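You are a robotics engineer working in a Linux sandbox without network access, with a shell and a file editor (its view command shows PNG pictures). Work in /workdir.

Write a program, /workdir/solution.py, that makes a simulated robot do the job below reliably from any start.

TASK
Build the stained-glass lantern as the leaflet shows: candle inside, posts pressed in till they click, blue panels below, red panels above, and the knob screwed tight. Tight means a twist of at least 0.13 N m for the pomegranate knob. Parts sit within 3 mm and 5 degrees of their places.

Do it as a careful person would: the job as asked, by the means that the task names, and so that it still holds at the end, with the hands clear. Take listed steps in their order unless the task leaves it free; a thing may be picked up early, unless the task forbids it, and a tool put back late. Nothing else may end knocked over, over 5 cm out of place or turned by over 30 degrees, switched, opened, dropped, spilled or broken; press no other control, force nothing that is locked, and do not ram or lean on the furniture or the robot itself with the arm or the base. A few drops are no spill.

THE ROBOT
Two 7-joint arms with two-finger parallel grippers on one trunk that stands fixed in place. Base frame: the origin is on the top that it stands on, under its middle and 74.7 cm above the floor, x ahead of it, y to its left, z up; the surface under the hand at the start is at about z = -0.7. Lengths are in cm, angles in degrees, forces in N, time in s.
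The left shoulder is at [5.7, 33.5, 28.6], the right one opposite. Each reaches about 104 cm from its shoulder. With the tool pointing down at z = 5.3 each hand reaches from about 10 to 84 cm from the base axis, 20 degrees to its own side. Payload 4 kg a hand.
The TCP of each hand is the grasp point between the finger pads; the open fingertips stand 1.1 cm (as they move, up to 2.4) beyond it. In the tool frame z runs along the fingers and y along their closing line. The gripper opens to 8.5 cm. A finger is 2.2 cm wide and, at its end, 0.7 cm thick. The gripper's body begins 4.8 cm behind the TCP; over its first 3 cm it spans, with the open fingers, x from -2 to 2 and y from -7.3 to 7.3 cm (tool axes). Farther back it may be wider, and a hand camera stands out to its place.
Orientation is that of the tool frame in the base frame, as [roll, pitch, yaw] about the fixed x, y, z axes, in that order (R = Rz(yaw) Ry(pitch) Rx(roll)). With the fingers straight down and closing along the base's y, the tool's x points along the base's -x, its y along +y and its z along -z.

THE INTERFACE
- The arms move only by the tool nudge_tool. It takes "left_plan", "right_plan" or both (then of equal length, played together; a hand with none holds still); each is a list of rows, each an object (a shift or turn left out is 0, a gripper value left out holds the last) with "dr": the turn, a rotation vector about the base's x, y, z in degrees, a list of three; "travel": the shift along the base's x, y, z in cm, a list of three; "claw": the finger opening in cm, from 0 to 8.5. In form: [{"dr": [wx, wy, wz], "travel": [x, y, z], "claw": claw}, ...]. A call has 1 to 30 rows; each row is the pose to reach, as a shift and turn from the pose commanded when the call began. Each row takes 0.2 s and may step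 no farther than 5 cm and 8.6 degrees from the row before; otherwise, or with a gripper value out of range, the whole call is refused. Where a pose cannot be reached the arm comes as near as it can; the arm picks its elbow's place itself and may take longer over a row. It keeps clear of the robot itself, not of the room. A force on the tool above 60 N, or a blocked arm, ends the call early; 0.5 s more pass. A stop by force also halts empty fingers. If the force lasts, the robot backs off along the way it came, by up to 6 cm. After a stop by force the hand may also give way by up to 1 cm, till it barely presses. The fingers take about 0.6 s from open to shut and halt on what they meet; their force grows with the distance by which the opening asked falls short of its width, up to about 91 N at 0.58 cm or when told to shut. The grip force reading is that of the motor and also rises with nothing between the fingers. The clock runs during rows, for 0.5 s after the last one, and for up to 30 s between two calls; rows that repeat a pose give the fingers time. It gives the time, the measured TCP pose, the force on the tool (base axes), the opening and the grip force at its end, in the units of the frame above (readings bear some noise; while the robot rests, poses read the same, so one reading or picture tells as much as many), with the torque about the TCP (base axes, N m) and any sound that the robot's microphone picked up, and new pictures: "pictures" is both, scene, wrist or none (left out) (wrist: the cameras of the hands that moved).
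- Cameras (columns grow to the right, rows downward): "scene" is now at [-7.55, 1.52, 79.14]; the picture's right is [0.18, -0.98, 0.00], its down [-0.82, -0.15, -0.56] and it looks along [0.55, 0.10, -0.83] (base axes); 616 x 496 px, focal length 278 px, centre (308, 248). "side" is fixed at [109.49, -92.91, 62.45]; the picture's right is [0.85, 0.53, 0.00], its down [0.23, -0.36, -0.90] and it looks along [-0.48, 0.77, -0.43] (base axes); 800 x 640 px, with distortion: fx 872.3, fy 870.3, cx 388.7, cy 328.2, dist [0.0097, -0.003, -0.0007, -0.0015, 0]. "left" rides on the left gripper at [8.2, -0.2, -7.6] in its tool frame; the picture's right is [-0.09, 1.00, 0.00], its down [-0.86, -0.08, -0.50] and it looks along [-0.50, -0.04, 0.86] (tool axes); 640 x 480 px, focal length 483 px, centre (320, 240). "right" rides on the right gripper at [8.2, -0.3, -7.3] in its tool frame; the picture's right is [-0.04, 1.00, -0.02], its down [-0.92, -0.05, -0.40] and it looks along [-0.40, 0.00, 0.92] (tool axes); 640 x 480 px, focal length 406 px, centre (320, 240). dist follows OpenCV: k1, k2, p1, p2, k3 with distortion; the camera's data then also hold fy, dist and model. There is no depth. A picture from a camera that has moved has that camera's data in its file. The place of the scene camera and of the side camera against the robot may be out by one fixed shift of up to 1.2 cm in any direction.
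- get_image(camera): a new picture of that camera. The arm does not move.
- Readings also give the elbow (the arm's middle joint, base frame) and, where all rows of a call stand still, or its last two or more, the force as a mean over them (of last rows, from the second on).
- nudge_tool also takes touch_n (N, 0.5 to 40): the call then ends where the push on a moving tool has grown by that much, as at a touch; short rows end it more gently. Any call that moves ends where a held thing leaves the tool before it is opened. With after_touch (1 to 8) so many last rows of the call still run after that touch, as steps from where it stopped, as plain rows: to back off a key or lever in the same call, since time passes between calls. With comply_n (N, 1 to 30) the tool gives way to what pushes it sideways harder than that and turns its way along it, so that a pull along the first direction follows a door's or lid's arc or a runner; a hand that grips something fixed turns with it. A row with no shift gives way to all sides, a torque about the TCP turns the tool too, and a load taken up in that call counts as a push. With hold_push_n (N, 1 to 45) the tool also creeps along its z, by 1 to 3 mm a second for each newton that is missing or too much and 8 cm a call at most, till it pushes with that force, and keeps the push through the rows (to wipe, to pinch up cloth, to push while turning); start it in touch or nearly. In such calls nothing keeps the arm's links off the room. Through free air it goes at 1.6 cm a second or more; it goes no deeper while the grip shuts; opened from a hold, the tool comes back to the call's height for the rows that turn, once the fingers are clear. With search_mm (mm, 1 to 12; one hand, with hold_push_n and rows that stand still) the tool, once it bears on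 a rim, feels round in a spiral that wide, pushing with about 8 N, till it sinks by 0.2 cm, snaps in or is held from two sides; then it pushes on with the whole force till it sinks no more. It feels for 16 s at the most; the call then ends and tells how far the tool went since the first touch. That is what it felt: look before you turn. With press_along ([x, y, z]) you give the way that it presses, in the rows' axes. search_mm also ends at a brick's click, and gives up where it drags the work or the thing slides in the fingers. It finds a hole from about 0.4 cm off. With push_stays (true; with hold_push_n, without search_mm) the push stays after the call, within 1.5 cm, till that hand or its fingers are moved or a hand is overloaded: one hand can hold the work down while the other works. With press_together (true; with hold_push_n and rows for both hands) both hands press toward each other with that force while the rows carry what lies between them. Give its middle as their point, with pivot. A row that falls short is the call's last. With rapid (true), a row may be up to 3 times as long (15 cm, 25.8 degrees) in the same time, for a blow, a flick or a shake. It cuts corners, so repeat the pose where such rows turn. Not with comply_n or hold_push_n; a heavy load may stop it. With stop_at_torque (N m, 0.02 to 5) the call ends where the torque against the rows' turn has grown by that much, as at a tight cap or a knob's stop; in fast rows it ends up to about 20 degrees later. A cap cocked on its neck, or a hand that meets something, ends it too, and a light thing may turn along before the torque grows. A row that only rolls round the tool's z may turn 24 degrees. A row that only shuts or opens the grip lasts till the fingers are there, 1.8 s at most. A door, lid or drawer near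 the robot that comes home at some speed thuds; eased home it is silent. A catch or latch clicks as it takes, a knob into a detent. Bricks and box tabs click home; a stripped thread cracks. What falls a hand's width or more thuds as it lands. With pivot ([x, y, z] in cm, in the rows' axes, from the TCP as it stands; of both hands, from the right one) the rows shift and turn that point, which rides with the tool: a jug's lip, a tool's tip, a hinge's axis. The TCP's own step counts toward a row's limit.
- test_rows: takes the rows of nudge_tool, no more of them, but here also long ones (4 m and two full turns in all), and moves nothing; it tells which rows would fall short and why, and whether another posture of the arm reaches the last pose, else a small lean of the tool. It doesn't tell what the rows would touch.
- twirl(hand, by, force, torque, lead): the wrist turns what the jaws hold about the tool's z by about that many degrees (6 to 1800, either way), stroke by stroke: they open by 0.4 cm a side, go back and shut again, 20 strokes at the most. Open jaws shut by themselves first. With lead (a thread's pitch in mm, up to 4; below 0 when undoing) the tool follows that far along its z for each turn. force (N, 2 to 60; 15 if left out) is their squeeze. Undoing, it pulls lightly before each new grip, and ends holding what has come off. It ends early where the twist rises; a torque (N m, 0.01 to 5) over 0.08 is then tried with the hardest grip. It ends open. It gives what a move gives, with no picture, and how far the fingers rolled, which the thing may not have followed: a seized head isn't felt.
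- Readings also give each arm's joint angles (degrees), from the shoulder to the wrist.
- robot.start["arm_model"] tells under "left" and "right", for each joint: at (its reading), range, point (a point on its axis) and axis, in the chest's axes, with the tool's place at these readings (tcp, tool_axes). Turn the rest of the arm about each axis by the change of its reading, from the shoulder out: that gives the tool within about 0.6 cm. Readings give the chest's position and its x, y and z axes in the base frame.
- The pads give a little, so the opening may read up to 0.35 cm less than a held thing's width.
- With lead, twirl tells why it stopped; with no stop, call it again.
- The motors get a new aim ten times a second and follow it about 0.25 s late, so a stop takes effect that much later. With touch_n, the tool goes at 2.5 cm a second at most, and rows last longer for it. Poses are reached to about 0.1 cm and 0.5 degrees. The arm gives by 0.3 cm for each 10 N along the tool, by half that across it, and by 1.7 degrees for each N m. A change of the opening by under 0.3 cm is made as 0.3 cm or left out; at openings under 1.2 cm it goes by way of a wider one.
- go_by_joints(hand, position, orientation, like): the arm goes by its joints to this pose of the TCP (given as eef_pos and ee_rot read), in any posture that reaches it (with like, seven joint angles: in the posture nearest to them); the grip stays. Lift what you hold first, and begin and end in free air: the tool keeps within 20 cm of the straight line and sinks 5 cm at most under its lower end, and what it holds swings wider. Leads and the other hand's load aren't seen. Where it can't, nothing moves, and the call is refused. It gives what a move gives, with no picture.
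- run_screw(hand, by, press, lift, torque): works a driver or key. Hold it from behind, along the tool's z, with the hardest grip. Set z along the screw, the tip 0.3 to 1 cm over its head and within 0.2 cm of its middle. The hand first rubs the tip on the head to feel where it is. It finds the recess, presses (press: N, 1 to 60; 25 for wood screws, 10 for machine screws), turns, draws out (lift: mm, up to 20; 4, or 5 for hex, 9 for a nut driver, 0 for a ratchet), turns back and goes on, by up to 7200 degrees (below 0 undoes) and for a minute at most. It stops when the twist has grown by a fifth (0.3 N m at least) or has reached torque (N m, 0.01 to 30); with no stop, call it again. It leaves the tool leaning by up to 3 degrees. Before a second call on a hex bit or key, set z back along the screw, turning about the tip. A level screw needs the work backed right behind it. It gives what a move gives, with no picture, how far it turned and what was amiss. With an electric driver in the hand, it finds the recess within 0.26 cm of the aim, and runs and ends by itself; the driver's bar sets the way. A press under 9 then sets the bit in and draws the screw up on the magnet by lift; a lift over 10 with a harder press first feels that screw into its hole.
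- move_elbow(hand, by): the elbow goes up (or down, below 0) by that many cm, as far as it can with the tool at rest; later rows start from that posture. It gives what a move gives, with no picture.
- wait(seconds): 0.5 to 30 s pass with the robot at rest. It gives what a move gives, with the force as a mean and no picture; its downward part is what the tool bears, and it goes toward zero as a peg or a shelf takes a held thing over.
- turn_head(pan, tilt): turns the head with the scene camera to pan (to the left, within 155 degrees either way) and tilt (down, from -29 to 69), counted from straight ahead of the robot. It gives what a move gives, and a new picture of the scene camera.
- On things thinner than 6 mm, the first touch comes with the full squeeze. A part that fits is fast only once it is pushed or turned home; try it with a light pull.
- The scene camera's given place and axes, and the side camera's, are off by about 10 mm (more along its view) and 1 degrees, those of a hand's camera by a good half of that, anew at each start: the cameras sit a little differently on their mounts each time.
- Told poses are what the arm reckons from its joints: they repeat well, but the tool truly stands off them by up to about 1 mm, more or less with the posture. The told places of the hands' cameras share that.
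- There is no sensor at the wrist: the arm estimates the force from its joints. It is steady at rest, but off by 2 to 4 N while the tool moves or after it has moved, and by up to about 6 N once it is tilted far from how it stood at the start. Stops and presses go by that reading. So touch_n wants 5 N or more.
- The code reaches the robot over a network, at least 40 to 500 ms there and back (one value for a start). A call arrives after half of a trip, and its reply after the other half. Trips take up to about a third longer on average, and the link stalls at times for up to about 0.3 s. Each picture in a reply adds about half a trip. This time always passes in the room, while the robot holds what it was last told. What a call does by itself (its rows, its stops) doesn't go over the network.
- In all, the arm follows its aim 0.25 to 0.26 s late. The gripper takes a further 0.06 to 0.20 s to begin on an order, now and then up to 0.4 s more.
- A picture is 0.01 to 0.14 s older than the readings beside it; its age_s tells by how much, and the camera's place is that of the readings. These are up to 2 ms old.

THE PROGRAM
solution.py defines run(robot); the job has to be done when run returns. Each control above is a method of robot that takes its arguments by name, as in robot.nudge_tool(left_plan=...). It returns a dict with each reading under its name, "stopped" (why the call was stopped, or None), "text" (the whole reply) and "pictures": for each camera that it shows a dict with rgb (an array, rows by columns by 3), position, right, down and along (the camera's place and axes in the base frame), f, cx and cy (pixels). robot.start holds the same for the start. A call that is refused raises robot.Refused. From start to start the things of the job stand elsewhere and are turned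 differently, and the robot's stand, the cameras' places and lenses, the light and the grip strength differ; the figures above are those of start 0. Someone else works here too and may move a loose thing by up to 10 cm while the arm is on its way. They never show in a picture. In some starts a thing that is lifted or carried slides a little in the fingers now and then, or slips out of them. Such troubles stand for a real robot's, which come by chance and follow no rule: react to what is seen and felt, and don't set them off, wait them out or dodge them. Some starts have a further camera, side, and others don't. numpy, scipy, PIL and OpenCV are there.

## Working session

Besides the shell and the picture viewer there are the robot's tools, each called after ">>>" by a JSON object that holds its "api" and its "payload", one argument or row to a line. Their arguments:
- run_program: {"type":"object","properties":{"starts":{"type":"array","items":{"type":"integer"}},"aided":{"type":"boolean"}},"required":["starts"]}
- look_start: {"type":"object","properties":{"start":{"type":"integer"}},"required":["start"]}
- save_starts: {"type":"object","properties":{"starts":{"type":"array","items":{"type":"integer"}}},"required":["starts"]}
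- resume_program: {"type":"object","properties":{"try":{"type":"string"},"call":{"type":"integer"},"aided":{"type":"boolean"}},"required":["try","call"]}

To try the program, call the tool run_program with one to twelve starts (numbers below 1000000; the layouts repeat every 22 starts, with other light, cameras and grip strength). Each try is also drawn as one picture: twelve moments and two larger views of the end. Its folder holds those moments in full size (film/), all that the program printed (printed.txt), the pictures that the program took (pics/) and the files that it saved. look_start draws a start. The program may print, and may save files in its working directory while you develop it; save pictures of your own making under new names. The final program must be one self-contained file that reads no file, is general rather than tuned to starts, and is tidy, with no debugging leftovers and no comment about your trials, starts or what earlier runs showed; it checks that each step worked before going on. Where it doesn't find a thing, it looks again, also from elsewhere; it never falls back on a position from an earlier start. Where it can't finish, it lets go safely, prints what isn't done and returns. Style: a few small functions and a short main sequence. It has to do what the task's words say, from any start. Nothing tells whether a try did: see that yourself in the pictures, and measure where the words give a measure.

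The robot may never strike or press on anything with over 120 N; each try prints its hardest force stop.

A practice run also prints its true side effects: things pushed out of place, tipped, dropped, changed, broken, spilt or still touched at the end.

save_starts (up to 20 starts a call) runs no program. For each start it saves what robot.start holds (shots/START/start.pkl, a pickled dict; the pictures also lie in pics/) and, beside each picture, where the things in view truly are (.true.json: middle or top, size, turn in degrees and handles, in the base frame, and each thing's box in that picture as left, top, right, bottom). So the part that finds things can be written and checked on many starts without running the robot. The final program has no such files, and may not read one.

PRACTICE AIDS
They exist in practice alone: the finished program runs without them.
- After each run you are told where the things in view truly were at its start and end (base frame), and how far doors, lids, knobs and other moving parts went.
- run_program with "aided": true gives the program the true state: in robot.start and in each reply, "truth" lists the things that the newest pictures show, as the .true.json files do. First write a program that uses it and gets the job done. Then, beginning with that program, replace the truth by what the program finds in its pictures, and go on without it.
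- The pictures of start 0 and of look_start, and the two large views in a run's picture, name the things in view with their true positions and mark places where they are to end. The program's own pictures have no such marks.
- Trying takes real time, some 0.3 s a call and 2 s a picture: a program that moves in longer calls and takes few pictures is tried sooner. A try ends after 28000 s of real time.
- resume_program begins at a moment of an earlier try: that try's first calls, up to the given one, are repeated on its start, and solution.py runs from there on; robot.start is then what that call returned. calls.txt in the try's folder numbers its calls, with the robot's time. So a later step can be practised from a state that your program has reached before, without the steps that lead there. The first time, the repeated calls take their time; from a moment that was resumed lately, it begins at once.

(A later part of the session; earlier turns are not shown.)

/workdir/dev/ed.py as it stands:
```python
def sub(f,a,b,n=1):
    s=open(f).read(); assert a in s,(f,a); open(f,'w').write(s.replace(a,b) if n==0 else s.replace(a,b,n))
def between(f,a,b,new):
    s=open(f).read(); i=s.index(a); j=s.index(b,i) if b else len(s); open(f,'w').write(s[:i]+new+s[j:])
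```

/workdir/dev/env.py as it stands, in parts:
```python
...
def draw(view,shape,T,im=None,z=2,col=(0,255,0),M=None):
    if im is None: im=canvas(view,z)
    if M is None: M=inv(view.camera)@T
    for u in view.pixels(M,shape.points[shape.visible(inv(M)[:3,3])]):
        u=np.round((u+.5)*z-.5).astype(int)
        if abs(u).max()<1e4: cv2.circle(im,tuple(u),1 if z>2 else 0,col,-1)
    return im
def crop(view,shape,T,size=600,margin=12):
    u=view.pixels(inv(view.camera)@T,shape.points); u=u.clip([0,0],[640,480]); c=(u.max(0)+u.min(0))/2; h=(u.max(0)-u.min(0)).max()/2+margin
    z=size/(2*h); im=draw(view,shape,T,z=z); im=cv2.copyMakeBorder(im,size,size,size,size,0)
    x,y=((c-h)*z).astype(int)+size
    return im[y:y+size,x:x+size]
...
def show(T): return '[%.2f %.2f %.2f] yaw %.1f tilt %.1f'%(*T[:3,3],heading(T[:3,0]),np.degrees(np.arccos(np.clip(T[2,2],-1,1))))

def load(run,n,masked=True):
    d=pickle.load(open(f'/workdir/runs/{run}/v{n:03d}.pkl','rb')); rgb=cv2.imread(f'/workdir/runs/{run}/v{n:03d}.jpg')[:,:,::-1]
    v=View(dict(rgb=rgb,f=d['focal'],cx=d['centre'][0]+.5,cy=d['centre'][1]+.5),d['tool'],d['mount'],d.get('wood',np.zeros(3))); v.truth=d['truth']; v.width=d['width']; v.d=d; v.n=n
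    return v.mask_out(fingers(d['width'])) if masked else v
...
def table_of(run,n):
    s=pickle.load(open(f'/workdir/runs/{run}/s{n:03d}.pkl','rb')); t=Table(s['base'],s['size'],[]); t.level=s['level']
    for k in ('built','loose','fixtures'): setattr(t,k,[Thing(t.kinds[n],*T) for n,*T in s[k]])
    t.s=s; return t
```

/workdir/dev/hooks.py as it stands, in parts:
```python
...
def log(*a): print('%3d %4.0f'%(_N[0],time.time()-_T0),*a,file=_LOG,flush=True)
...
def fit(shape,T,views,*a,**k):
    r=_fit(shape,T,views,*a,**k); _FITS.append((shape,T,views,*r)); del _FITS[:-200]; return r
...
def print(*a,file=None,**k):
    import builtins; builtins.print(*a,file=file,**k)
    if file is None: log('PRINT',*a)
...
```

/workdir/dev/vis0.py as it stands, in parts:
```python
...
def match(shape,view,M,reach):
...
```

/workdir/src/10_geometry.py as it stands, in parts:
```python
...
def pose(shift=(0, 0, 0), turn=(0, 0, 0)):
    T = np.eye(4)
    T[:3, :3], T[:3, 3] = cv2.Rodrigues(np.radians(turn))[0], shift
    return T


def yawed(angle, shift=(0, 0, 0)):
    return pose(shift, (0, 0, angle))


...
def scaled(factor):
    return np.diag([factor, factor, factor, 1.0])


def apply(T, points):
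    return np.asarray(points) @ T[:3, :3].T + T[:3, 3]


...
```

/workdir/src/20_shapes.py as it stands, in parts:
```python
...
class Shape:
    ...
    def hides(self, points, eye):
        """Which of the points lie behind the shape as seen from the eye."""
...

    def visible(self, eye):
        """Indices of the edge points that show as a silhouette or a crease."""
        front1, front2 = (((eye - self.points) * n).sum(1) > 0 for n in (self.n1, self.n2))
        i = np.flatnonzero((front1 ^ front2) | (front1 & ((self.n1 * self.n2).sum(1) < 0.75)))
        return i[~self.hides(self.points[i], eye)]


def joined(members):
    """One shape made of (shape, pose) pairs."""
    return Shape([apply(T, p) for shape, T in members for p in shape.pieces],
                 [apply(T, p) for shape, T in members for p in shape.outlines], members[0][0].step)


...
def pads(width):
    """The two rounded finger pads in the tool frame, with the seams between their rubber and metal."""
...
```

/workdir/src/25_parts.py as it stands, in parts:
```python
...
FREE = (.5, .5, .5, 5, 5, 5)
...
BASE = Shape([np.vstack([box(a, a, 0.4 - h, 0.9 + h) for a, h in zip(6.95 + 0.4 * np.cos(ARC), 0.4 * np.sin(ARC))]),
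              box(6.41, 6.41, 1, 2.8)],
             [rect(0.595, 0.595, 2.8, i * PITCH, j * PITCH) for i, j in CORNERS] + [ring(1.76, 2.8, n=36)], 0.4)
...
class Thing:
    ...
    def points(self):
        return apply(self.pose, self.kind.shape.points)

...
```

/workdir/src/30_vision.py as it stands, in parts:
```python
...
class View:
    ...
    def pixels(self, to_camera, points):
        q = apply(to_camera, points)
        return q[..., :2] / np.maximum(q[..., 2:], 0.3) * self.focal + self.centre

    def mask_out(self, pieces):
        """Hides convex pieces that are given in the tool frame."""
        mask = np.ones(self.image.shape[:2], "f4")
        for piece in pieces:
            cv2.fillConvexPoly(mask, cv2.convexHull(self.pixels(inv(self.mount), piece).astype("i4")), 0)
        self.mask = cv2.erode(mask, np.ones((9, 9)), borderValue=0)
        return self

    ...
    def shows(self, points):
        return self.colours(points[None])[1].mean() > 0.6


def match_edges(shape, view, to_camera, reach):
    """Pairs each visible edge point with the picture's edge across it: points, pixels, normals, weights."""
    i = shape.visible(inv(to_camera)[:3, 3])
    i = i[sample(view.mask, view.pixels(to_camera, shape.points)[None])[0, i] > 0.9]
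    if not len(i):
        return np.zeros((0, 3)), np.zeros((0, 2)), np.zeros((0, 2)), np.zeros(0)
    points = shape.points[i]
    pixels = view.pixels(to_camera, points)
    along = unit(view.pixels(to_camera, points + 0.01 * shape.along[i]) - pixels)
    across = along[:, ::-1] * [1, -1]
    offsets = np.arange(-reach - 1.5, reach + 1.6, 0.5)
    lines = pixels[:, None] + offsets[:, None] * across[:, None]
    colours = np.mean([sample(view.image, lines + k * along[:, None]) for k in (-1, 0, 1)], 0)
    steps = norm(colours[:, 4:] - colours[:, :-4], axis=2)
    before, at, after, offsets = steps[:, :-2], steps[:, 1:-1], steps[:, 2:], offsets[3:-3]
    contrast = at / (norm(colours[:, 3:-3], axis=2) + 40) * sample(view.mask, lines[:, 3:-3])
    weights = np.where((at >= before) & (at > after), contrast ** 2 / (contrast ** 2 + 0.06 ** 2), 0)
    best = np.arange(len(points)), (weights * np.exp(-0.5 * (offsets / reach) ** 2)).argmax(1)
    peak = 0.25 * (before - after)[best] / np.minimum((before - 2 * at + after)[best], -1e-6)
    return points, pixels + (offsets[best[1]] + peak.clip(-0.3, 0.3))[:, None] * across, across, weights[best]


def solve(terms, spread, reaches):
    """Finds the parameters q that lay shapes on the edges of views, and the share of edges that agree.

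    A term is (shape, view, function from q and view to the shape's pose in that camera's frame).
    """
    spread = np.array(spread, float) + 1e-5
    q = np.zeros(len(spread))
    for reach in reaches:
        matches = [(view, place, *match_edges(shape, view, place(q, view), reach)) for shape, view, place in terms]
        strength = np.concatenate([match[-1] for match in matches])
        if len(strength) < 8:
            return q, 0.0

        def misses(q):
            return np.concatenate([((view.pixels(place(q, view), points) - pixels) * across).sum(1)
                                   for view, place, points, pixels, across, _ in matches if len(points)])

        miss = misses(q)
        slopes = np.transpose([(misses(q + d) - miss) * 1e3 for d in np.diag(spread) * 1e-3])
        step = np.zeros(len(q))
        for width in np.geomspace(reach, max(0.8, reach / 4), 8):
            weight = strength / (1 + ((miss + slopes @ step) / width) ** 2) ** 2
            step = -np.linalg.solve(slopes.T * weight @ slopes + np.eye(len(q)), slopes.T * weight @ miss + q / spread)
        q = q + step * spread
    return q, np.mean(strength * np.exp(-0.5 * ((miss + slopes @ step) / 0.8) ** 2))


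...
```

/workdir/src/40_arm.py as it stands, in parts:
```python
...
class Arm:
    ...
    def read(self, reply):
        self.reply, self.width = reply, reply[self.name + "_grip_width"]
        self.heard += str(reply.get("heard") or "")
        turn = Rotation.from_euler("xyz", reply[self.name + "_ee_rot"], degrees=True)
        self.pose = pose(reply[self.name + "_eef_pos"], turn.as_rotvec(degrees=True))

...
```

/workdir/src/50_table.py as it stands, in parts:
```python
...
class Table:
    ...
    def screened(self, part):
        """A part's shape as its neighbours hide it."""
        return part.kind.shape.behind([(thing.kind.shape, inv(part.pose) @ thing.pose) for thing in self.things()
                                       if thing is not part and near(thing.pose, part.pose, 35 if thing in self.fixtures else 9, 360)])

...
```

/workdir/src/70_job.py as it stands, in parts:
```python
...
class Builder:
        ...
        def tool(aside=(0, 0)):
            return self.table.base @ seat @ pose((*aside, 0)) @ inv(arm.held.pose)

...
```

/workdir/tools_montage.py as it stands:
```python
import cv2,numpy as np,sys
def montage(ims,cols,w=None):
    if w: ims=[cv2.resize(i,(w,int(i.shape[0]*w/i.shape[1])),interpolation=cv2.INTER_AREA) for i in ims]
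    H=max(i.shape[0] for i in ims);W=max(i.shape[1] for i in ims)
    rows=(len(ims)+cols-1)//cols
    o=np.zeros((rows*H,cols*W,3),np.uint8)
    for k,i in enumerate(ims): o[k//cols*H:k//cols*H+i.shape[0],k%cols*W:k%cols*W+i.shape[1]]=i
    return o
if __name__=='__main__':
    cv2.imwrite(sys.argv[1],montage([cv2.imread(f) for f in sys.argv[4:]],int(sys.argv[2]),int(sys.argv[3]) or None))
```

```bash
cd /workdir && cat > /tmp/a.py <<'E'
exec(open('/workdir/dev/env.py').read())
r='013_start36'
v=load(r,223); print(v.truth[0])
for f in sorted(glob.glob(f'runs/{r}/s*.pkl')):
    n=int(f[-7:-4]); t=table_of(r,n)
    try: v=load(r,n)
    except: continue
    b=[x for x in v.truth if 'base' in x['name']]
    if b: print(n,show(t.base),b[0]['centre'],b[0].get('yaw',b[0].get('turn')))
E
python /tmp/a.py; sed -n '/^240/,/^281/p' runs/013_start36/log.txt | cut -c1-130 | grep -v "{} "
```

```text
{'name': 'lantern base', 'centre': [54.0, -1.9, 0.6], 'size': [14.6, 14.6, 2.8], 'yaw': -167.0, 'tilt': 0, 'foot_top_z': [-0.8, 2.0]}
100 [54.09 -1.95 -0.82] yaw -76.5 tilt 0.0 [54.0, -2.0, 0.6] -167.0
120 [54.13 -1.94 -0.82] yaw -76.5 tilt 0.0 [54.0, -2.1, 0.6] -166.0
140 [54.14 -1.92 -0.82] yaw -76.5 tilt 0.0 [54.0, -2.1, 0.6] -166.0
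161 [54.11 -1.94 -0.82] yaw -76.3 tilt 0.0 [54.0, -2.0, 0.6] -167.0
189 [54.15 -1.88 -0.82] yaw -76.5 tilt 0.0 [54.0, -1.9, 0.6] -167.0
210 [53.99 -1.92 -0.82] yaw -76.7 tilt 0.0 [54.0, -1.9, 0.6] -167.0
236 [53.98 -1.91 -0.82] yaw -76.8 tilt 0.0 [54.0, -1.9, 0.6] -167.0
283 [53.95 -1.90 -0.82] yaw -76.9 tilt 0.0 [54.0, -1.9, 0.6] -167.0
330 [54.00 -1.95 -0.82] yaw -76.9 tilt 0.0 [54.0, -1.9, 0.6] -167.0
393 [53.99 -1.94 -0.82] yaw -76.9 tilt 0.0 [54.0, -1.9, 0.6] -167.0
447 [53.93 -1.91 -0.82] yaw -76.8 tilt 0.0 [53.9, -1.9, 0.6] -167.0
466 [53.91 -1.84 -0.82] yaw -77.1 tilt 0.0 [53.9, -1.9, 0.6] -167.0
484 [53.94 -1.89 -0.82] yaw -77.1 tilt 0.0 [53.9, -1.9, 0.6] -167.0
525 [53.91 -1.87 -0.82] yaw -77.0 tilt 0.0 [54.0, -1.8, 0.6] -168.0
543 [53.99 -1.82 -0.82] yaw -77.6 tilt 0.0 [54.0, -1.8, 0.6] -168.0
561 [53.96 -1.79 -0.82] yaw -77.5 tilt 0.0 [54.0, -1.8, 0.6] -168.0
571 [53.96 -1.78 -0.82] yaw -77.7 tilt 0.0 [54.0, -1.8, 0.6] -168.0
581 [53.90 -1.80 -0.82] yaw -77.1 tilt 0.0 [54.0, -1.8, 0.6] -168.0
591 [53.94 -1.81 -0.82] yaw -77.2 tilt 0.0 [54.0, -1.8, 0.6] -168.0
240  796   fit inspect 0.62 d[-0.15  0.04  0.06] r[ 0.   0.  -0.1] [0.62 0.62 0.54]
240  796   plan right blue panel SEAT grasp [0.00 0.00 3.94] y180.0 t0.0 open 2.5 from [68.16 -33.69 3.17] y96.6 t0.0 to [55.10 -6
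242  804     r  {'touch_n': 7} [68.21, -33.73, 7.08] F [-1.0, 0.9, 2.7] w 2.48 0.1 
247  821      true in hand [0.18 0.02 0.06] tilt 0
249  824      true in hand [0.21 0.01 0.02] tilt 0
249  825   fit sight 0.45 d[0. 0. 0.] r[-0.  0.  0.] [0.45 0.39 0.39]
249  825   fit sight 0.67 d[-0.03 -0.01 -0.  ] r[0.  0.  0.1] [0.67 0.67 0.67]
251  832     r  {'touch_n': 6} [55.14, -6.58, 23.39] F [0.6, -1.5, 1.8] w 0.47 39.5 stopped in row 9: touch
251  832    left [ 0.01  0.04 14.23] of 15.0
254  837      true in hand [ 0.13 -0.01  0.02] tilt 0
256  840      true in hand [0.22 0.   0.06] tilt 0
256  840   fit sight 0.41 d[-0.    0.    0.25] r[-0. -0. -0.] [0.41 0.35 0.34]
256  840   fit sight 0.64 d[-0.    0.01 -0.  ] r[0. 0. 0.] [0.64 0.64 0.64]
258  847     r  {'touch_n': 6} [55.15, -6.65, 23.39] F [-1.0, 0.0, 1.0] w 0.47 39.5 stopped in row 10: touch
258  847    left [ 0.01 -0.03 13.99] of 15.0
261  853      true in hand [0.16 0.02 0.26] tilt 0
263  855      true in hand [0.13 0.05 0.31] tilt 0
263  856   fit sight 0.44 d[-0. -0. -0.] r[-0. -0. -0.] [0.41 0.37 0.31]
263  856   fit sight 0.66 d[-0.02 -0.02  0.  ] r[ 0.  0. -0.] [0.66 0.66 0.66]
265  863     r  {'touch_n': 6} [55.08, -6.67, 23.43] F [-1.4, -0.6, 1.2] w 0.47 39.9 stopped in row 9: touch
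265  863    left [ 0.08 -0.04 14.03] of 15.0
268  869      true in hand [0.13 0.01 0.32] tilt 0
270  872      true in hand [ 0.19 -0.03  0.28] tilt 0
270  872   fit sight 0.42 d[-0. -0. -0.] r[-0. -0. -0.] [0.4  0.34 0.31]
270  872   fit sight 0.67 d[ 0.04 -0.02 -0.  ] r[ 0.   0.  -0.1] [0.67 0.67 0.67]
272  880     r  {'touch_n': 6} [55.15, -6.74, 23.38] F [-0.7, -0.8, 2.8] w 0.47 39.2 stopped in row 10: touch
272  880    left [ 0.03  0.02 13.99] of 15.0
275  885      true in hand [ 0.22 -0.01  0.33] tilt 0
277  888      true in hand [0.21 0.04 0.32] tilt 0
277  888   fit sight 0.44 d[ 0.    0.   -0.25] r[-0. -0.  0.] [0.44 0.37 0.33]
277  888   fit sight 0.67 d[-0.01  0.01  0.  ] r[ 0.  0. -0.] [0.67 0.67 0.67]
279  902     r  {'touch_n': 6} [55.24, -6.63, 13.38] F [-1.0, 0.4, 1.7] w 0.47 39.9 
280  909     r  {'touch_n': 6} [55.23, -6.62, 9.15] F [-1.1, 3.0, 3.2] w 0.47 40.0 stopped in row 15: touch
280  909    left [ 0.01 -0.01  0.  ] of 15.0
```

```bash
cd /workdir && cat tools_montage.py | head -20; cat > /tmp/m.py <<'E'
import sys,cv2,numpy as np
# usage: m.py cols width crop files...
cols=int(sys.argv[1]); w=int(sys.argv[2]); crop=eval(sys.argv[3]); ims=[]
for f in sys.argv[4:]:
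    im=cv2.imread(f)
    if crop: H,W=im.shape[:2]; im=im[int(crop[1]*H):int(crop[3]*H),int(crop[0]*W):int(crop[2]*W)]
    im=cv2.resize(im,(w,int(w*im.shape[0]/im.shape[1])),interpolation=cv2.INTER_AREA); ims.append(im)
h=max(i.shape[0] for i in ims); ims=[cv2.copyMakeBorder(i,0,h-i.shape[0],0,0,0) for i in ims]
while len(ims)%cols: ims.append(ims[0]*0)
cv2.imwrite('/tmp/m.png',np.vstack([np.hstack(ims[i:i+cols]) for i in range(0,len(ims),cols)]))
E
cp /tmp/m.py dev/m.py; cd runs/013_start36; python /tmp/m.py 3 480 "(0.1,0,0.9,0.9)" o238_inspect.jpg o240_inspect.jpg o249_sight.jpg
```

```text
import cv2,numpy as np,sys
def montage(ims,cols,w=None):
    if w: ims=[cv2.resize(i,(w,int(i.shape[0]*w/i.shape[1])),interpolation=cv2.INTER_AREA) for i in ims]
    H=max(i.shape[0] for i in ims);W=max(i.shape[1] for i in ims)
    rows=(len(ims)+cols-1)//cols
    o=np.zeros((rows*H,cols*W,3),np.uint8)
    for k,i in enumerate(ims): o[k//cols*H:k//cols*H+i.shape[0],k%cols*W:k%cols*W+i.shape[1]]=i
    return o
if __name__=='__main__':
    cv2.imwrite(sys.argv[1],montage([cv2.imread(f) for f in sys.argv[4:]],int(sys.argv[2]),int(sys.argv[3]) or None))
```

View /tmp/m.png

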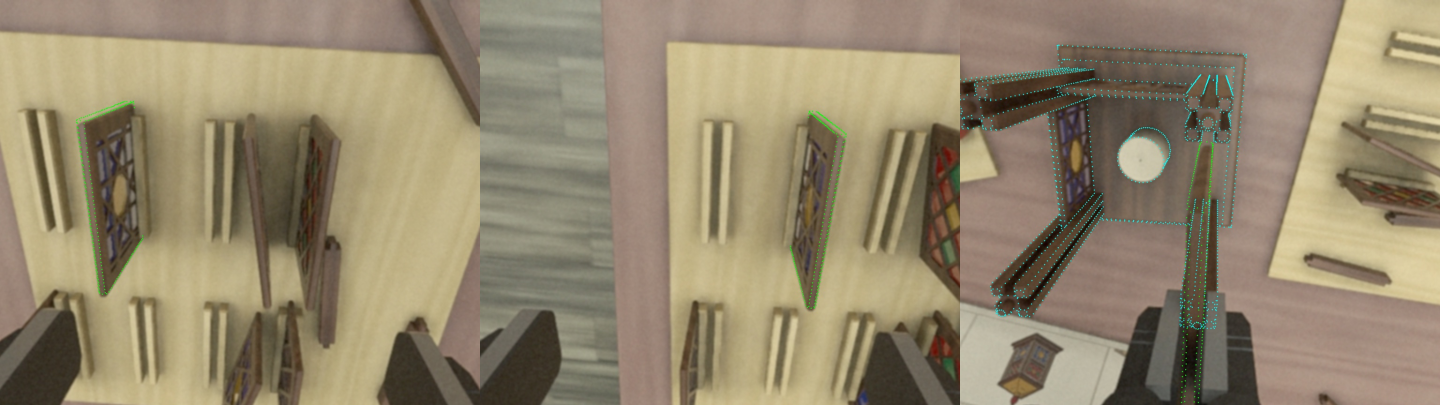

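```bash
cd /workdir && export OMP_NUM_THREADS=1 OPENBLAS_NUM_THREADS=1; grep -E "plan|true in" runs/013_start36/log.txt | awk '/plan/{if(n)printf " -> %.2f %.2f %.2f\n",a/n,b/n,c/n; else print ""; n=a=b=c=0; printf "%s %s %s %s",$1,$4,$5,$6} /true/{gsub(/[\[\]]/," "); if(n<2){a+=$6;b+=$7;c+=$8;n++}}'; echo; grep -E "fit inspect" runs/013_start36/log.txt | cut -c1-80 | tail -15;  grep -E "left \[|plan|true in" runs/013_start35/log.txt | cut -c1-60 | tail -22
```

```text
74 left base RELAY
86 left candle SEAT -> -0.01 0.12 0.00
104 left post SEAT
124 left post SEAT
144 left post SEAT
165 left post SEAT
194 right blue panel -> 0.16 0.01 0.02
214 right blue panel -> -0.04 -0.03 0.07
240 right blue panel -> 0.20 0.01 0.04
287 right blue panel -> 0.18 -0.05 0.05
334 left rail HANDOVER
356 right rail HANDOVER
379 right rail SEAT -> 0.01 -0.03 -0.04
398 right rail SEAT -> -0.04 0.07 -0.14
451 right rail SEAT -> 0.10 0.02 -0.07
470 right rail SEAT -> 0.05 -0.01 0.01
489 right red panel -> 0.11 0.03 -0.21
529 right red panel -> 0.15 0.03 0.04
547 right red panel
144  471   fit inspect 0.80 d[-0.06  0.03  0.07] r[ 0.  -0.2 -1.1] [0.8  0.59 0.
165  549   fit inspect 0.79 d[-0.07  0.01  0.01] r[ 0.  -0.1 -0.9] [0.79 0.59 0.
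194  642   fit inspect 0.68 d[-0.16  0.05  0.05] r[-0.  -0.   0.1] [0.68 0.68 0.
214  712   fit inspect 0.65 d[0.1  0.05 0.03] r[-0.  -0.  -0.2] [0.65 0.65 0.65]
240  796   fit inspect 0.62 d[-0.15  0.04  0.06] r[ 0.   0.  -0.1] [0.62 0.62 0.
287  924   fit inspect 0.69 d[0.1  0.03 0.03] r[ 0.  0. -0.] [0.69 0.69 0.48]
334 1052   fit inspect 0.60 d[0.03 0.07 0.02] r[90.  -0.   0.3] [0.6 0.6 0.6]
356 1141   fit inspect 0.60 d[-0.1  -0.09 -0.07] r[90.  -0.3  0.1] [0.6  0.6  0.
379 1233   fit inspect 0.58 d[0.01 0.05 0.09] r[ 0.  -0.4 -0. ] [0.58 0.58 0.58]
398 1294   fit inspect 0.59 d[-0.08  0.04  0.19] r[ 0.   0.7 -0.2] [0.59 0.59 0.
451 1453   fit inspect 0.53 d[-0.03  0.02  0.16] r[-0.   0.3 -0. ] [0.53 0.53 0.
470 1504   fit inspect 0.59 d[-0.   -0.    0.09] r[-0.  -0.2  0.1] [0.59 0.59 0.
489 1559   fit inspect 0.68 d[-0.16  0.03  0.05] r[-0.  -0.   0.2] [0.68 0.62 0.
529 1676   fit inspect 0.70 d[-0.13  0.02  0.07] r[-0.1 -0.   0.1] [0.7  0.7  0.
547 1735   fit inspect 0.68 d[ 0.14 -0.    0.04] r[-0.  -0.  -0.1] [0.68 0.68 0.
124  402   plan left post SEAT grasp [0.00 0.00 15.26] y180.
135  436    left [-0.01 -0.04  0.18] of 1.9
145  472   plan left post SEAT grasp [0.00 0.00 15.26] y180.
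156  510    left [0.02 0.01 0.09] of 1.9
165  538   plan left post SEAT grasp [0.00 0.00 15.26] y180.
176  575    left [0.02 0.04 0.11] of 1.9
187  616   plan right blue panel SEAT grasp [0.00 0.00 3.96]
194  636      true in hand [0.11 0.01 0.03] tilt 0
196  639      true in hand [ 0.08  0.07 -0.02] tilt 0
198  646    left [ 0.03  0.02 14.36] of 15.1
201  651      true in hand [0.11 0.02 0.05] tilt 0
203  654      true in hand [0.07 0.02 0.02] tilt 0
205  661    left [ 0.01 -0.05 14.4 ] of 15.1
208  666      true in hand [ 0.12 -0.02  0.06] tilt 0
210  669      true in hand [ 0.07 -0.01  0.  ] tilt 0
212  679    left [-0.01  0.06 14.4 ] of 15.1
215  684      true in hand [0.05 0.08 0.04] tilt 0
217  688      true in hand [ 0.12 -0.02 -0.  ] tilt 0
219  695    left [ 0.04  0.   14.38] of 15.1
222  700      true in hand [0.04 0.05 0.01] tilt 0
224  703      true in hand [ 0.06 -0.    0.02] tilt 0
227  723    left [0.04 0.07 0.04] of 15.1
```

```bash
cd /workdir && export OMP_NUM_THREADS=1 OPENBLAS_NUM_THREADS=1; cat > dev/cal5.py <<'E'
exec(open('/workdir/dev/env.py').read())
r='013_start36'; t=table_of(r,70)
far=[load(r,n) for n in range(39,70,2)]
insp={(64.5,-21.2):(192,194),(71.4,-33):(212,214),(68.1,-33.6):(238,240),(59.4,-20.6):(285,287),(57.7,-34.8):(487,489),(60.6,-34.4):(527,529),(56.3,-22):(545,547)}
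parts=[min(t.loose,key=lambda p:norm(p.pose[:2,3]-k)) for k in insp]
close=[[load(r,n) for n in ns] for ns in insp.values()]
still=copy(far[0]).mask_out([]); still.image=np.median([v.image for v in far[:12]],0)
truth={tuple(x['centre']):x for v in far for x in v.truth}
def tr(T): c=min(truth,key=lambda c:norm(c-T[:3,3])); return T[:3,3]-c
for useclose,fing,fs in ((0,1,0),(1,1,0),(1,0,0),(1,1,.01)):
    def cam(q,v): return np.diag([1+q[11],1+q[11],1,1])@inv(v.tool@pose(q[:3],q[3:6])@v.mount)
    terms=[(BASE,v,lambda q,v:cam(q,v)@pose(q[6:9])@t.base@yawed(q[9])@scaled(t.size+q[10])) for v in far[6:]]
    P=lambda q,i:pose((q[12+3*i],q[13+3*i],q[8]))@parts[i].pose@yawed(q[14+3*i])
    for i,p in enumerate(parts):
        sh=t.screened(p)
        terms+=[(sh,v,lambda q,v,i=i:cam(q,v)@P(q,i)@scaled(1+q[10])) for v in [v for v in far if v.shows(p.points)][::2]+close[i]*useclose]
    if fing: terms.append((pads(far[0].width),still,lambda q,v:cam(q,v)@v.tool))
    q,s=solve(terms,[.2]*3+[1]*3+[.5]*3+[1,.02,fs]+[.3,.3,1]*len(parts),(5,3,2,2))
    print(useclose,fing,fs,'score %.3f'%s,'mount',q[:6],'base',q[6:11],'f',q[11]); print('   err',np.array([tr(P(q,i)) for i in range(len(parts))]).mean(0))
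print(far[0].mount)
E
python dev/cal5.py
```

```text
0 1 0 score 0.437 mount [-0.084  0.001  0.934 -0.112 -0.314 -0.368] base [ 0.322  0.13  -1.376  0.045  0.012] f 7.917666539453366e-08
   err [ 0.34   0.08  -1.407]
1 1 0 score 0.451 mount [-0.074  0.019 -0.095 -0.311 -0.053 -0.138] base [-0.084  0.066  0.194 -0.251 -0.013] f -2.013898085127629e-08
   err [-0.019  0.007  0.163]
1 0 0 score 0.438 mount [ 0.047  0.009  0.257 -0.271 -0.404 -0.08 ] base [-0.019 -0.021 -0.147 -0.223 -0.017] f -5.77556263460635e-08
   err [-0.002 -0.009 -0.178]
1 1 0.01 score 0.446 mount [-0.112  0.009  0.252 -0.152 -0.217 -0.202] base [-0.016 -0.111 -0.004 -0.158 -0.014] f -0.009132671997790403
   err [-0.     0.037 -0.035]
[[ 0.035 -0.906 -0.422  8.107]
 [ 0.998  0.054 -0.033  0.4  ]
 [ 0.053 -0.42   0.906 -7.594]
 [ 0.     0.     0.     1.   ]]
```

```bash
cd /workdir && export OMP_NUM_THREADS=1 OPENBLAS_NUM_THREADS=1; sed -i 's/^still=copy/for v in far: v.mount=close[0][0].mount; v.mask_out(fingers(v.width))\nstill=copy/' dev/cal5.py; python dev/cal5.py
```

```text
0 1 0 score 0.701 mount [ 0.002 -0.     0.015  0.001 -0.017  0.005] base [-0.055 -0.051  0.045 -0.106 -0.003] f 1.8225377029491016e-07
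   err [ 0.05  -0.002  0.014]
1 1 0 score 0.686 mount [ 0.002 -0.004 -0.03  -0.015 -0.007 -0.001] base [-0.076 -0.06   0.104 -0.121 -0.005] f 3.515838393294284e-07
   err [0.021 0.005 0.073]
1 0 0 score 0.686 mount [ 0.024 -0.014 -0.027 -0.033 -0.038 -0.003] base [-0.074 -0.062  0.099 -0.127 -0.005] f 2.0384638457918752e-07
   err [0.026 0.001 0.068]
1 1 0.01 score 0.686 mount [ 0.005 -0.003 -0.041 -0.011  0.     0.007] base [-0.075 -0.062  0.101 -0.123 -0.005] f 0.0007912283847649948
   err [0.021 0.005 0.07 ]
[[ 0.04  -0.907 -0.419  7.299]
 [ 0.998  0.056 -0.026  0.291]
 [ 0.048 -0.417  0.907 -6.843]
 [ 0.     0.     0.     1.   ]]
```

```bash
cd /workdir && export OMP_NUM_THREADS=1 OPENBLAS_NUM_THREADS=1; cat > dev/cal6.py <<'E'
exec(open('/workdir/dev/env.py').read())
import re
for r in sys.argv[1:]:
  E={}
  for l in open(f'runs/{r}/log.txt'):
    m=re.match(r' *(\d+) .*plan (\w+) (\w+ panel|rail|candle) .*from \[(\S+) (\S+) (\S+)\]',l)
    if not m: continue
    n=int(m[1]); sn=max(k for k in (int(f[-7:-4]) for f in glob.glob(f'runs/{r}/s*.pkl')) if k<n); t=table_of(r,sn)
    p=min(t.loose,key=lambda p:norm(p.pose[:2,3]-[float(m[4]),float(m[5])])); vs=[load(r,n-2),load(r,n)]
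    if abs(p.pose[2,2])<.9: continue
    mid=lambda T:apply(T,(p.kind.shape.points.max(0)+p.kind.shape.points.min(0))/2)
    c=np.array(min(vs[1].truth,key=lambda x:norm(x['centre']-mid(p.pose)))['centre']); sh=t.screened(p)
    for name,sp in (('z.02',(.5,.5,.02,.1,.1,5,0)),('z.5',(.5,.5,.5,.1,.1,5,0)),('free',(.5,.5,.5,5,5,5,0)),('scale',(.5,.5,.5,.1,.1,5,.02))):
        P=lambda q:p.pose@pose(q[:3],q[3:6])
        q,s=solve([(sh,v,lambda q,v:inv(v.camera)@P(q)@scaled(1+q[6])) for v in vs],sp,(8,6,4,3,2,2))
        E.setdefault((m[3][-5:],name),[]).append([*((mid(P(q))-c)@vs[1].tool[:3,:3]),*q[3:5],q[6],s])
  for k,e in E.items(): print(r[-7:],k,len(e),np.mean(e,0),np.std(e,0)[:5])
E
python dev/cal6.py 013_start36 012_start32 013_start35
```

```text
start36 ('andle', 'z.02') 1 [-0.01  -0.1    0.064  0.009 -0.    -0.     0.468] [0. 0. 0. 0. 0.]
start36 ('andle', 'z.5') 1 [-0.001 -0.103  0.208  0.003  0.006 -0.     0.505] [0. 0. 0. 0. 0.]
start36 ('andle', 'free') 1 [-0.008 -0.109  0.193  0.803  0.547 -0.     0.522] [0. 0. 0. 0. 0.]
start36 ('andle', 'scale') 1 [ 0.004 -0.082  0.042  0.022 -0.015 -0.021  0.634] [0. 0. 0. 0. 0.]
start36 ('panel', 'z.02') 7 [ 0.143 -0.023 -0.015 -0.019 -0.013  0.     0.672] [0.077 0.021 0.015 0.024 0.018]
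start36 ('panel', 'z.5') 7 [ 0.143 -0.023 -0.029 -0.022 -0.016  0.     0.679] [0.078 0.021 0.017 0.023 0.016]
start36 ('panel', 'free') 7 [ 0.142 -0.023 -0.029 -0.042 -0.106  0.     0.679] [0.079 0.021 0.017 0.037 0.126]
start36 ('panel', 'scale') 7 [ 0.063 -0.024 -0.067 -0.018 -0.012 -0.013  0.712] [0.042 0.021 0.018 0.032 0.008]
start36 ('rail', 'z.02') 6 [ 0.032  0.026 -0.041 -0.001 -0.014 -0.     0.525] [0.016 0.052 0.059 0.009 0.018]
start36 ('rail', 'z.5') 6 [ 0.041  0.032 -0.107  0.    -0.007  0.     0.561] [0.024 0.037 0.066 0.008 0.015]
start36 ('rail', 'free') 6 [ 0.052  0.036 -0.129 -0.624  0.044 -0.     0.577] [0.027 0.036 0.018 1.53  0.394]
start36 ('rail', 'scale') 6 [ 0.086  0.031 -0.109  0.002 -0.003 -0.011  0.577] [0.044 0.038 0.041 0.007 0.026]
start32 ('andle', 'z.02') 1 [-0.064  0.121 -0.072  0.043  0.006 -0.     0.401] [0. 0. 0. 0. 0.]
start32 ('andle', 'z.5') 1 [-0.034  0.074  0.075 -0.011  0.005 -0.     0.419] [0. 0. 0. 0. 0.]
start32 ('andle', 'free') 1 [-0.032  0.052  0.08   1.579 -1.566 -0.     0.439] [0. 0. 0. 0. 0.]
start32 ('andle', 'scale') 1 [-0.034  0.068 -0.108  0.035 -0.034 -0.021  0.521] [0. 0. 0. 0. 0.]
start32 ('panel', 'z.02') 4 [-0.017 -0.003 -0.05   0.033  0.033 -0.     0.682] [0.03  0.013 0.026 0.045 0.021]
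start32 ('panel', 'z.5') 4 [-0.017 -0.004 -0.062  0.035  0.027 -0.     0.689] [0.03  0.013 0.034 0.045 0.022]
start32 ('panel', 'free') 4 [-0.017 -0.001 -0.062  0.008  0.126 -0.     0.692] [0.03  0.009 0.034 0.153 0.122]
start32 ('panel', 'scale') 4 [ 0.015 -0.005 -0.093  0.05   0.022 -0.009  0.728] [0.036 0.014 0.043 0.062 0.024]
start35 ('andle', 'z.02') 1 [ 0.008 -0.101  0.01   0.004 -0.006 -0.     0.304] [0. 0. 0. 0. 0.]
start35 ('andle', 'z.5') 1 [-0.161  0.017  0.267 -0.018  0.007 -0.     0.383] [0. 0. 0. 0. 0.]
start35 ('andle', 'free') 1 [-0.16  -0.008  0.153  1.438 -0.887 -0.     0.319] [0. 0. 0. 0. 0.]
start35 ('andle', 'scale') 1 [ 0.057 -0.006 -0.195  0.014 -0.022 -0.046  0.585] [0. 0. 0. 0. 0.]
start35 ('panel', 'z.02') 1 [-0.014  0.016 -0.007  0.066  0.025 -0.     0.619] [0. 0. 0. 0. 0.]
start35 ('panel', 'z.5') 1 [-0.014  0.014 -0.024  0.075  0.017 -0.     0.626] [0. 0. 0. 0. 0.]
start35 ('panel', 'free') 1 [ 0.112  0.015 -0.024  0.096 -0.031  0.     0.645] [0. 0. 0. 0. 0.]
start35 ('panel', 'scale') 1 [ 0.027  0.016 -0.061  0.081 -0.    -0.012  0.662] [0. 0. 0. 0. 0.]
```

```bash
cd /workdir && export OMP_NUM_THREADS=1 OPENBLAS_NUM_THREADS=1; cat dev/modelfit.py dev/m_panel.py; cat > /tmp/a.py <<'E'
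exec(open('/workdir/dev/env.py').read())
ims=[]
for r,sn,n,xy in (('012_start32',219,223,(70.9,-22)),('013_start36',283,287,(59.4,-20.5))):
    t=table_of(r,sn); p=min(t.loose,key=lambda p:norm(p.pose[:2,3]-xy)); vs=[load(r,n-2),load(r,n)]
    T,s=fit(t.screened(p),p.pose,vs,FREE)
    for v in vs:
        v.image=cv2.imread(f'runs/{r}/v{v.n:03d}.jpg')[:,:,::-1].astype('f4')
        for x in (1,-1):
            u=v.pixels(inv(v.camera)@T,np.array([[x*4.3*t.size,0,3.2*t.size]]))[0]
            z=7; im=draw(v,p.kind.shape,T,z=z); x0,y0=(u*z-160).astype(int); ims.append(im[max(y0,0):y0+320,max(x0,0):x0+320])
cv2.imwrite('/tmp/m.png',montage(ims,4))
E
python /tmp/a.py
```

```text
exec(open('/workdir/dev/env.py').read())
def bary(shape):
    groups=list(shape.pieces)+list(shape.outlines); V=np.vstack(groups); W=np.zeros((len(shape.points),len(V))); best=np.full(len(shape.points),9.); o=0
    for g in groups:
        i,j=np.triu_indices(len(g),1); a,d=g[i],g[j]-g[i]; L=(d*d).sum(1); ok=L>1e-9; i,j,a,d,L=i[ok],j[ok],a[ok],d[ok],L[ok]
        for k,(p,al) in enumerate(zip(shape.points,shape.along)):
            t=(((p-a)*d).sum(1)/L).clip(0,1); e=norm(a+t[:,None]*d-p,axis=1)+(1-abs(d@al)/np.sqrt(L)); m=e.argmin()
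            if e[m]<best[k]-1e-9: best[k]=e[m]; W[k]=0; W[k,o+i[m]]=1-t[m]; W[k,o+j[m]]=t[m]
        o+=len(g)
    return W
def verts(sh): return np.vstack(list(sh[0])+list(sh[1]))
def modelfit(make,p,free,inst,reaches=(5,4,3,2,2,2),step=0.12,prior=0.15):
    """make(**p)->(pieces,outlines); inst: list of dict(T,views,spread,s,others)"""
    p=dict(p)
    for I in inst: I['q']=np.zeros(6)
    for reach in reaches:
        sh=Shape(*make(**p),step=step); W=bary(sh); V0=verts(make(**p)); dV=[(verts(make(**{**p,k:p[k]+1e-3}))-V0)*1e3 for k in free]
        from scipy.spatial import cKDTree; tree=cKDTree(sh.points)
        J=[];r=[];w=[]; n=len(free)+6*len(inst)
        for a,I in enumerate(inst):
            mv=lambda q:I['T']@pose(q[:3],q[3:])@scaled(I['s'])
            s2=sh.behind([(o,inv(mv(I['q']))@T) for o,T in I.get('others',[])])
            for v in I['views']:
                M=inv(v.camera)@mv(I['q']); pts,px,ac,wt=match_edges(s2,v,M,reach)
                if not len(pts): continue
                idx=tree.query(pts)[1]; f=lambda M,P:((v.pixels(M,P)-px)*ac).sum(1); r0=f(M,pts); Jv=np.zeros((len(pts),n),'f4')
                for k,d in enumerate(dV): Jv[:,k]=(f(M,pts+1e-3*W[idx]@d)-r0)*1e3
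                for k in range(6): Jv[:,len(free)+6*a+k]=(f(inv(v.camera)@mv(I['q']+1e-3*np.eye(6)[k]),pts)-r0)*1e3
                J.append(Jv);r.append(r0);w.append(wt)
        J=np.vstack(J).astype(float);r=np.concatenate(r);w=np.concatenate(w); sp=np.r_[[prior]*len(free),np.concatenate([np.array(I['spread'])+1e-5 for I in inst])]
        q=np.r_[[0]*len(free),np.concatenate([I['q'] for I in inst])]; st=np.zeros(n)
        for width in np.geomspace(reach,max(.8,reach/4),8):
            ww=w/(1+((r+J@st)/width)**2)**2; H=J.T*ww@J+np.diag(sp**-2); st=-np.linalg.solve(H,J.T*ww@r+q/sp**2)
        for k,d in zip(free,st): p[k]+=d
        for a,I in enumerate(inst): I['q']=I['q']+st[len(free)+6*a:][:6]; I['F']=I['T']@pose(I['q'][:3],I['q'][3:])@scaled(I['s'])
        print('score %.3f'%np.mean(w*np.exp(-.5*((r+J@st)/.8)**2)),' '.join('%s=%.3f'%(k,p[k]) for k in free))
    print('sigma',np.sqrt(np.diag(inv(H)))[:len(free)])
    return p,Shape(*make(**p),step=step)
exec(open('/workdir/dev/modelfit.py').read())
R='011_start32'; t=table_of(R,193); S=t.s['size']
def bar(a,w,f,c,h): return np.r_[box(a,w,c-h,h-c),box(a,f,-h,h)]
vs=[load(R,n) for n in (196,198,219,221,242,244,274,276,202,225,248,280)]
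print([(x['name'],x['size'],x['foot_top_z']) for x in vs[0].truth][:6], t.level)
p=dict(a=4.35,w=.25,f=.13,c=.2,h=3.3); make=lambda **k:([bar(**k)+[0,0,k['h']-3.3]],[])
sh=joined([(Shape(*make(**p),step=.2),scaled(S))])
inst=[]
for x in t.loose:
    if x.kind.name=='red panel':
        T=x.pose.copy(); T[2,3]=t.level+(.72+3.3)*S
        T=fit(sh,T,vs,(.5,.5,0,0,0,3))[0]
        inst.append(dict(T=T,views=vs,spread=(.5,.5,.3,0,0,5),s=S,others=[(y.kind.shape,y.pose) for y in t.things() if y is not x]))
p,sh=modelfit(make,p,list(p),inst,reaches=(6,4,3,2,2),step=.2)
for I in inst: print(show(I['F']))
ims=[]
for v in vs[8:10]:
    im=None
    for I in inst: im=draw(v,sh,I['F'],im,z=1.5)
    ims.append(im)
p=dict(a=3.85,w=.56,f=.18,c=.25,h=.56,b=4.35,u=.18); make=lambda a,w,f,c,h,b,u:([bar(a,w,f,c,h),box(b,u,-h,h)],[])
inst=[]
for ns in ((297,299,303),(319,321,325),(342,344,348)):
    vs=[load(R,n) for n in ns]; x=min(t.loose,key=lambda x:norm((x.pose-vs[2].tool)[:3,3])); T=yawed(heading(x.pose[:3,0]),[*x.pose[:2,3],t.level+.56*S])
    T=fit(joined([(Shape(*make(**p),step=.2),scaled(S))]),T,vs[:2],(.5,.5,0,0,0,3))[0]
    inst.append(dict(T=T,views=vs[:2],spread=(.5,.5,.3,0,0,5),s=S)); inst.append(dict(T=T,views=vs[2:],spread=(.5,.5,0,0,0,5),s=S))
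print([(x['name'],x['size'],x['foot_top_z']) for x in vs[0].truth if 'rail' in x['name']])
p,sh=modelfit(make,p,list(p),inst,reaches=(6,4,3,2,2),step=.1)
for I in inst: print(show(I['F']))
cv2.imwrite('tmp/a.jpg',np.vstack([np.hstack(ims),np.hstack([crop(I['views'][0],sh,I['F'],640) for I in inst[:3]])]))
```

View /tmp/m.png

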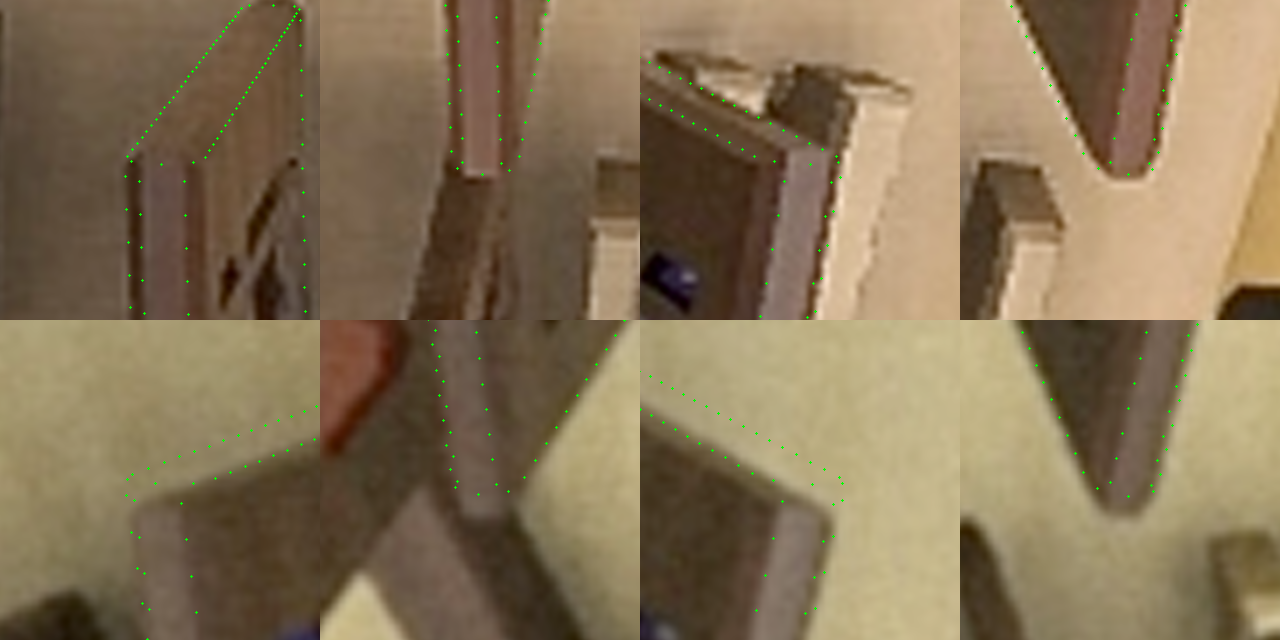

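```bash
cd /workdir && export OMP_NUM_THREADS=1 OPENBLAS_NUM_THREADS=1; python - <<'E'
exec(open('dev/ed.py').read())
f='src/20_shapes.py'
between(f,'    def visible(','\n\ndef joined','''    def sharpness(self, eye):
        """How surely each edge point shows: fully on a silhouette, less on a crease, where it depends on the light."""
        front1, front2 = (((eye - self.points) * n).sum(1) > 0 for n in (self.n1, self.n2))
        return (front1 ^ front2) + 0.3 * (front1 & front2 & ((self.n1 * self.n2).sum(1) < 0.75))

    def visible(self, eye):
        i = np.flatnonzero(self.sharpness(eye))
        return i[~self.hides(self.points[i], eye)]
''')
f='src/30_vision.py'
sub(f,'''points, pixels, normals, weights."""
    i = shape.visible(inv(to_camera)[:3, 3])''','''points, pixels, normals, sharpness, weights."""
    eye = inv(to_camera)[:3, 3]
    i = shape.visible(eye)''')
sub(f,'np.zeros((0, 2)), np.zeros(0)','np.zeros((0, 2)), np.zeros(0), np.zeros(0)')
sub(f,'''    return points, pixels + (offsets[best[1]] + peak.clip(-0.3, 0.3))[:, None] * across, across, weights[best]''',
'''    pixels += (offsets[best[1]] + peak.clip(-0.3, 0.3))[:, None] * across
    return points, pixels, across, shape.sharpness(eye)[i], weights[best]''')
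sub(f,'''        strength = np.concatenate([match[-1] for match in matches])
''','''        sharpness, strength = (np.concatenate([match[k] for match in matches]) for k in (-2, -1))
''')
sub(f,'pixels, across, _ in matches','pixels, across, *_ in matches')
sub(f,'weight = strength / (1','weight = sharpness * strength / (1')
sub(f,'np.mean(strength * np.exp(-0.5 * ((miss + slopes @ step) / 0.8) ** 2))','np.average(strength * np.exp(-0.5 * ((miss + slopes @ step) / 0.8) ** 2), weights=sharpness)')
E
python dev/cal6.py 013_start36 012_start32 013_start35 | grep -v -E "z\.5|free"; python - <<'E'
import json,glob
for n in range(0,24,2):
    d={}
    for f in glob.glob(f'/workdir/shots/{n}/pics/*.true.json'):
        j=json.load(open(f)); j=j if isinstance(j,list) else j.get('things',j)
        for x in j: d[x['name']]=x['size']
    print(n,[d.get(k) for k in ('lantern base','lantern candle','top frame','lantern roof')])
E
```

```text
start36 ('andle', 'z.02') 1 [ 0.001 -0.107  0.075  0.004  0.014 -0.     0.491] [0. 0. 0. 0. 0.]
start36 ('andle', 'scale') 1 [-0.001 -0.088  0.072  0.015  0.008 -0.018  0.674] [0. 0. 0. 0. 0.]
start36 ('panel', 'z.02') 7 [-0.012 -0.024 -0.002 -0.007 -0.012 -0.     0.678] [0.009 0.021 0.013 0.028 0.015]
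start36 ('panel', 'scale') 7 [ 0.052 -0.024 -0.06  -0.007 -0.005 -0.015  0.786] [0.01  0.022 0.021 0.039 0.016]
start36 ('rail', 'z.02') 6 [ 0.026  0.023 -0.013 -0.003 -0.01  -0.     0.523] [0.017 0.05  0.058 0.005 0.012]
start36 ('rail', 'scale') 6 [ 0.076  0.036 -0.067 -0.    -0.002 -0.011  0.555] [0.049 0.039 0.058 0.005 0.018]
start32 ('andle', 'z.02') 1 [-0.036  0.093 -0.065  0.007  0.027 -0.     0.406] [0. 0. 0. 0. 0.]
start32 ('andle', 'scale') 1 [-0.019  0.064 -0.068  0.012  0.001 -0.016  0.569] [0. 0. 0. 0. 0.]
start32 ('panel', 'z.02') 4 [-0.011 -0.004 -0.04   0.027  0.032 -0.     0.738] [0.025 0.015 0.023 0.05  0.024]
start32 ('panel', 'scale') 4 [ 0.021 -0.004 -0.087  0.042  0.018 -0.008  0.798] [0.032 0.014 0.043 0.06  0.017]
start35 ('andle', 'z.02') 1 [ 0.017 -0.114  0.013  0.004 -0.014 -0.     0.308] [0. 0. 0. 0. 0.]
start35 ('andle', 'scale') 1 [ 0.048 -0.012 -0.186  0.012 -0.025 -0.045  0.551] [0. 0. 0. 0. 0.]
start35 ('panel', 'z.02') 1 [-0.006  0.016 -0.002  0.064  0.006 -0.     0.658] [0. 0. 0. 0. 0.]
start35 ('panel', 'scale') 1 [ 0.041  0.016 -0.057  0.061 -0.019 -0.01   0.715] [0. 0. 0. 0. 0.]
0 [[14.7, 14.7, 2.8], [3.4, 3.4, 4.9], [12.2, 12.2, 1.2], [9.6, 9.6, 6.1]]
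2 [[14.7, 14.7, 2.8], [3.4, 3.4, 4.9], [12.3, 12.3, 1.2], [9.6, 9.6, 6.1]]
4 [[14.5, 14.5, 2.8], [3.3, 3.3, 4.8], [12.0, 12.0, 1.2], [9.5, 9.5, 6.0]]
6 [[14.7, 14.7, 2.8], [3.4, 3.4, 4.9], [12.3, 12.3, 1.2], [9.6, 9.6, 6.1]]
8 [[15.1, 15.1, 2.9], [3.5, 3.5, 5.0], [12.6, 12.6, 1.3], [9.9, 9.9, 6.3]]
10 [[14.5, 14.5, 2.8], [3.4, 3.4, 4.8], [12.1, 12.1, 1.2], [9.5, 9.5, 6.1]]
12 [[15.5, 15.5, 3.0], [3.6, 3.6, 5.2], [12.9, 12.9, 1.3], [10.2, 10.2, 6.5]]
14 [[14.6, 14.6, 2.8], [3.4, 3.4, 4.9], [12.1, 12.1, 1.2], [9.5, 9.5, 6.1]]
16 [[15.6, 15.6, 3.0], [3.6, 3.6, 5.2], [13.0, 13.0, 1.3], [10.2, 10.2, 6.5]]
18 [[15.0, 15.0, 2.9], [3.5, 3.5, 5.0], [12.5, 12.5, 1.2], [9.8, 9.8, 6.2]]
20 [[14.6, 14.6, 2.8], [3.4, 3.4, 4.9], [12.2, 12.2, 1.2], [9.5, 9.5, 6.1]]
22 [[14.7, 14.7, 2.8], [3.4, 3.4, 4.9], [12.2, 12.2, 1.2], [9.6, 9.6, 6.1]]
```

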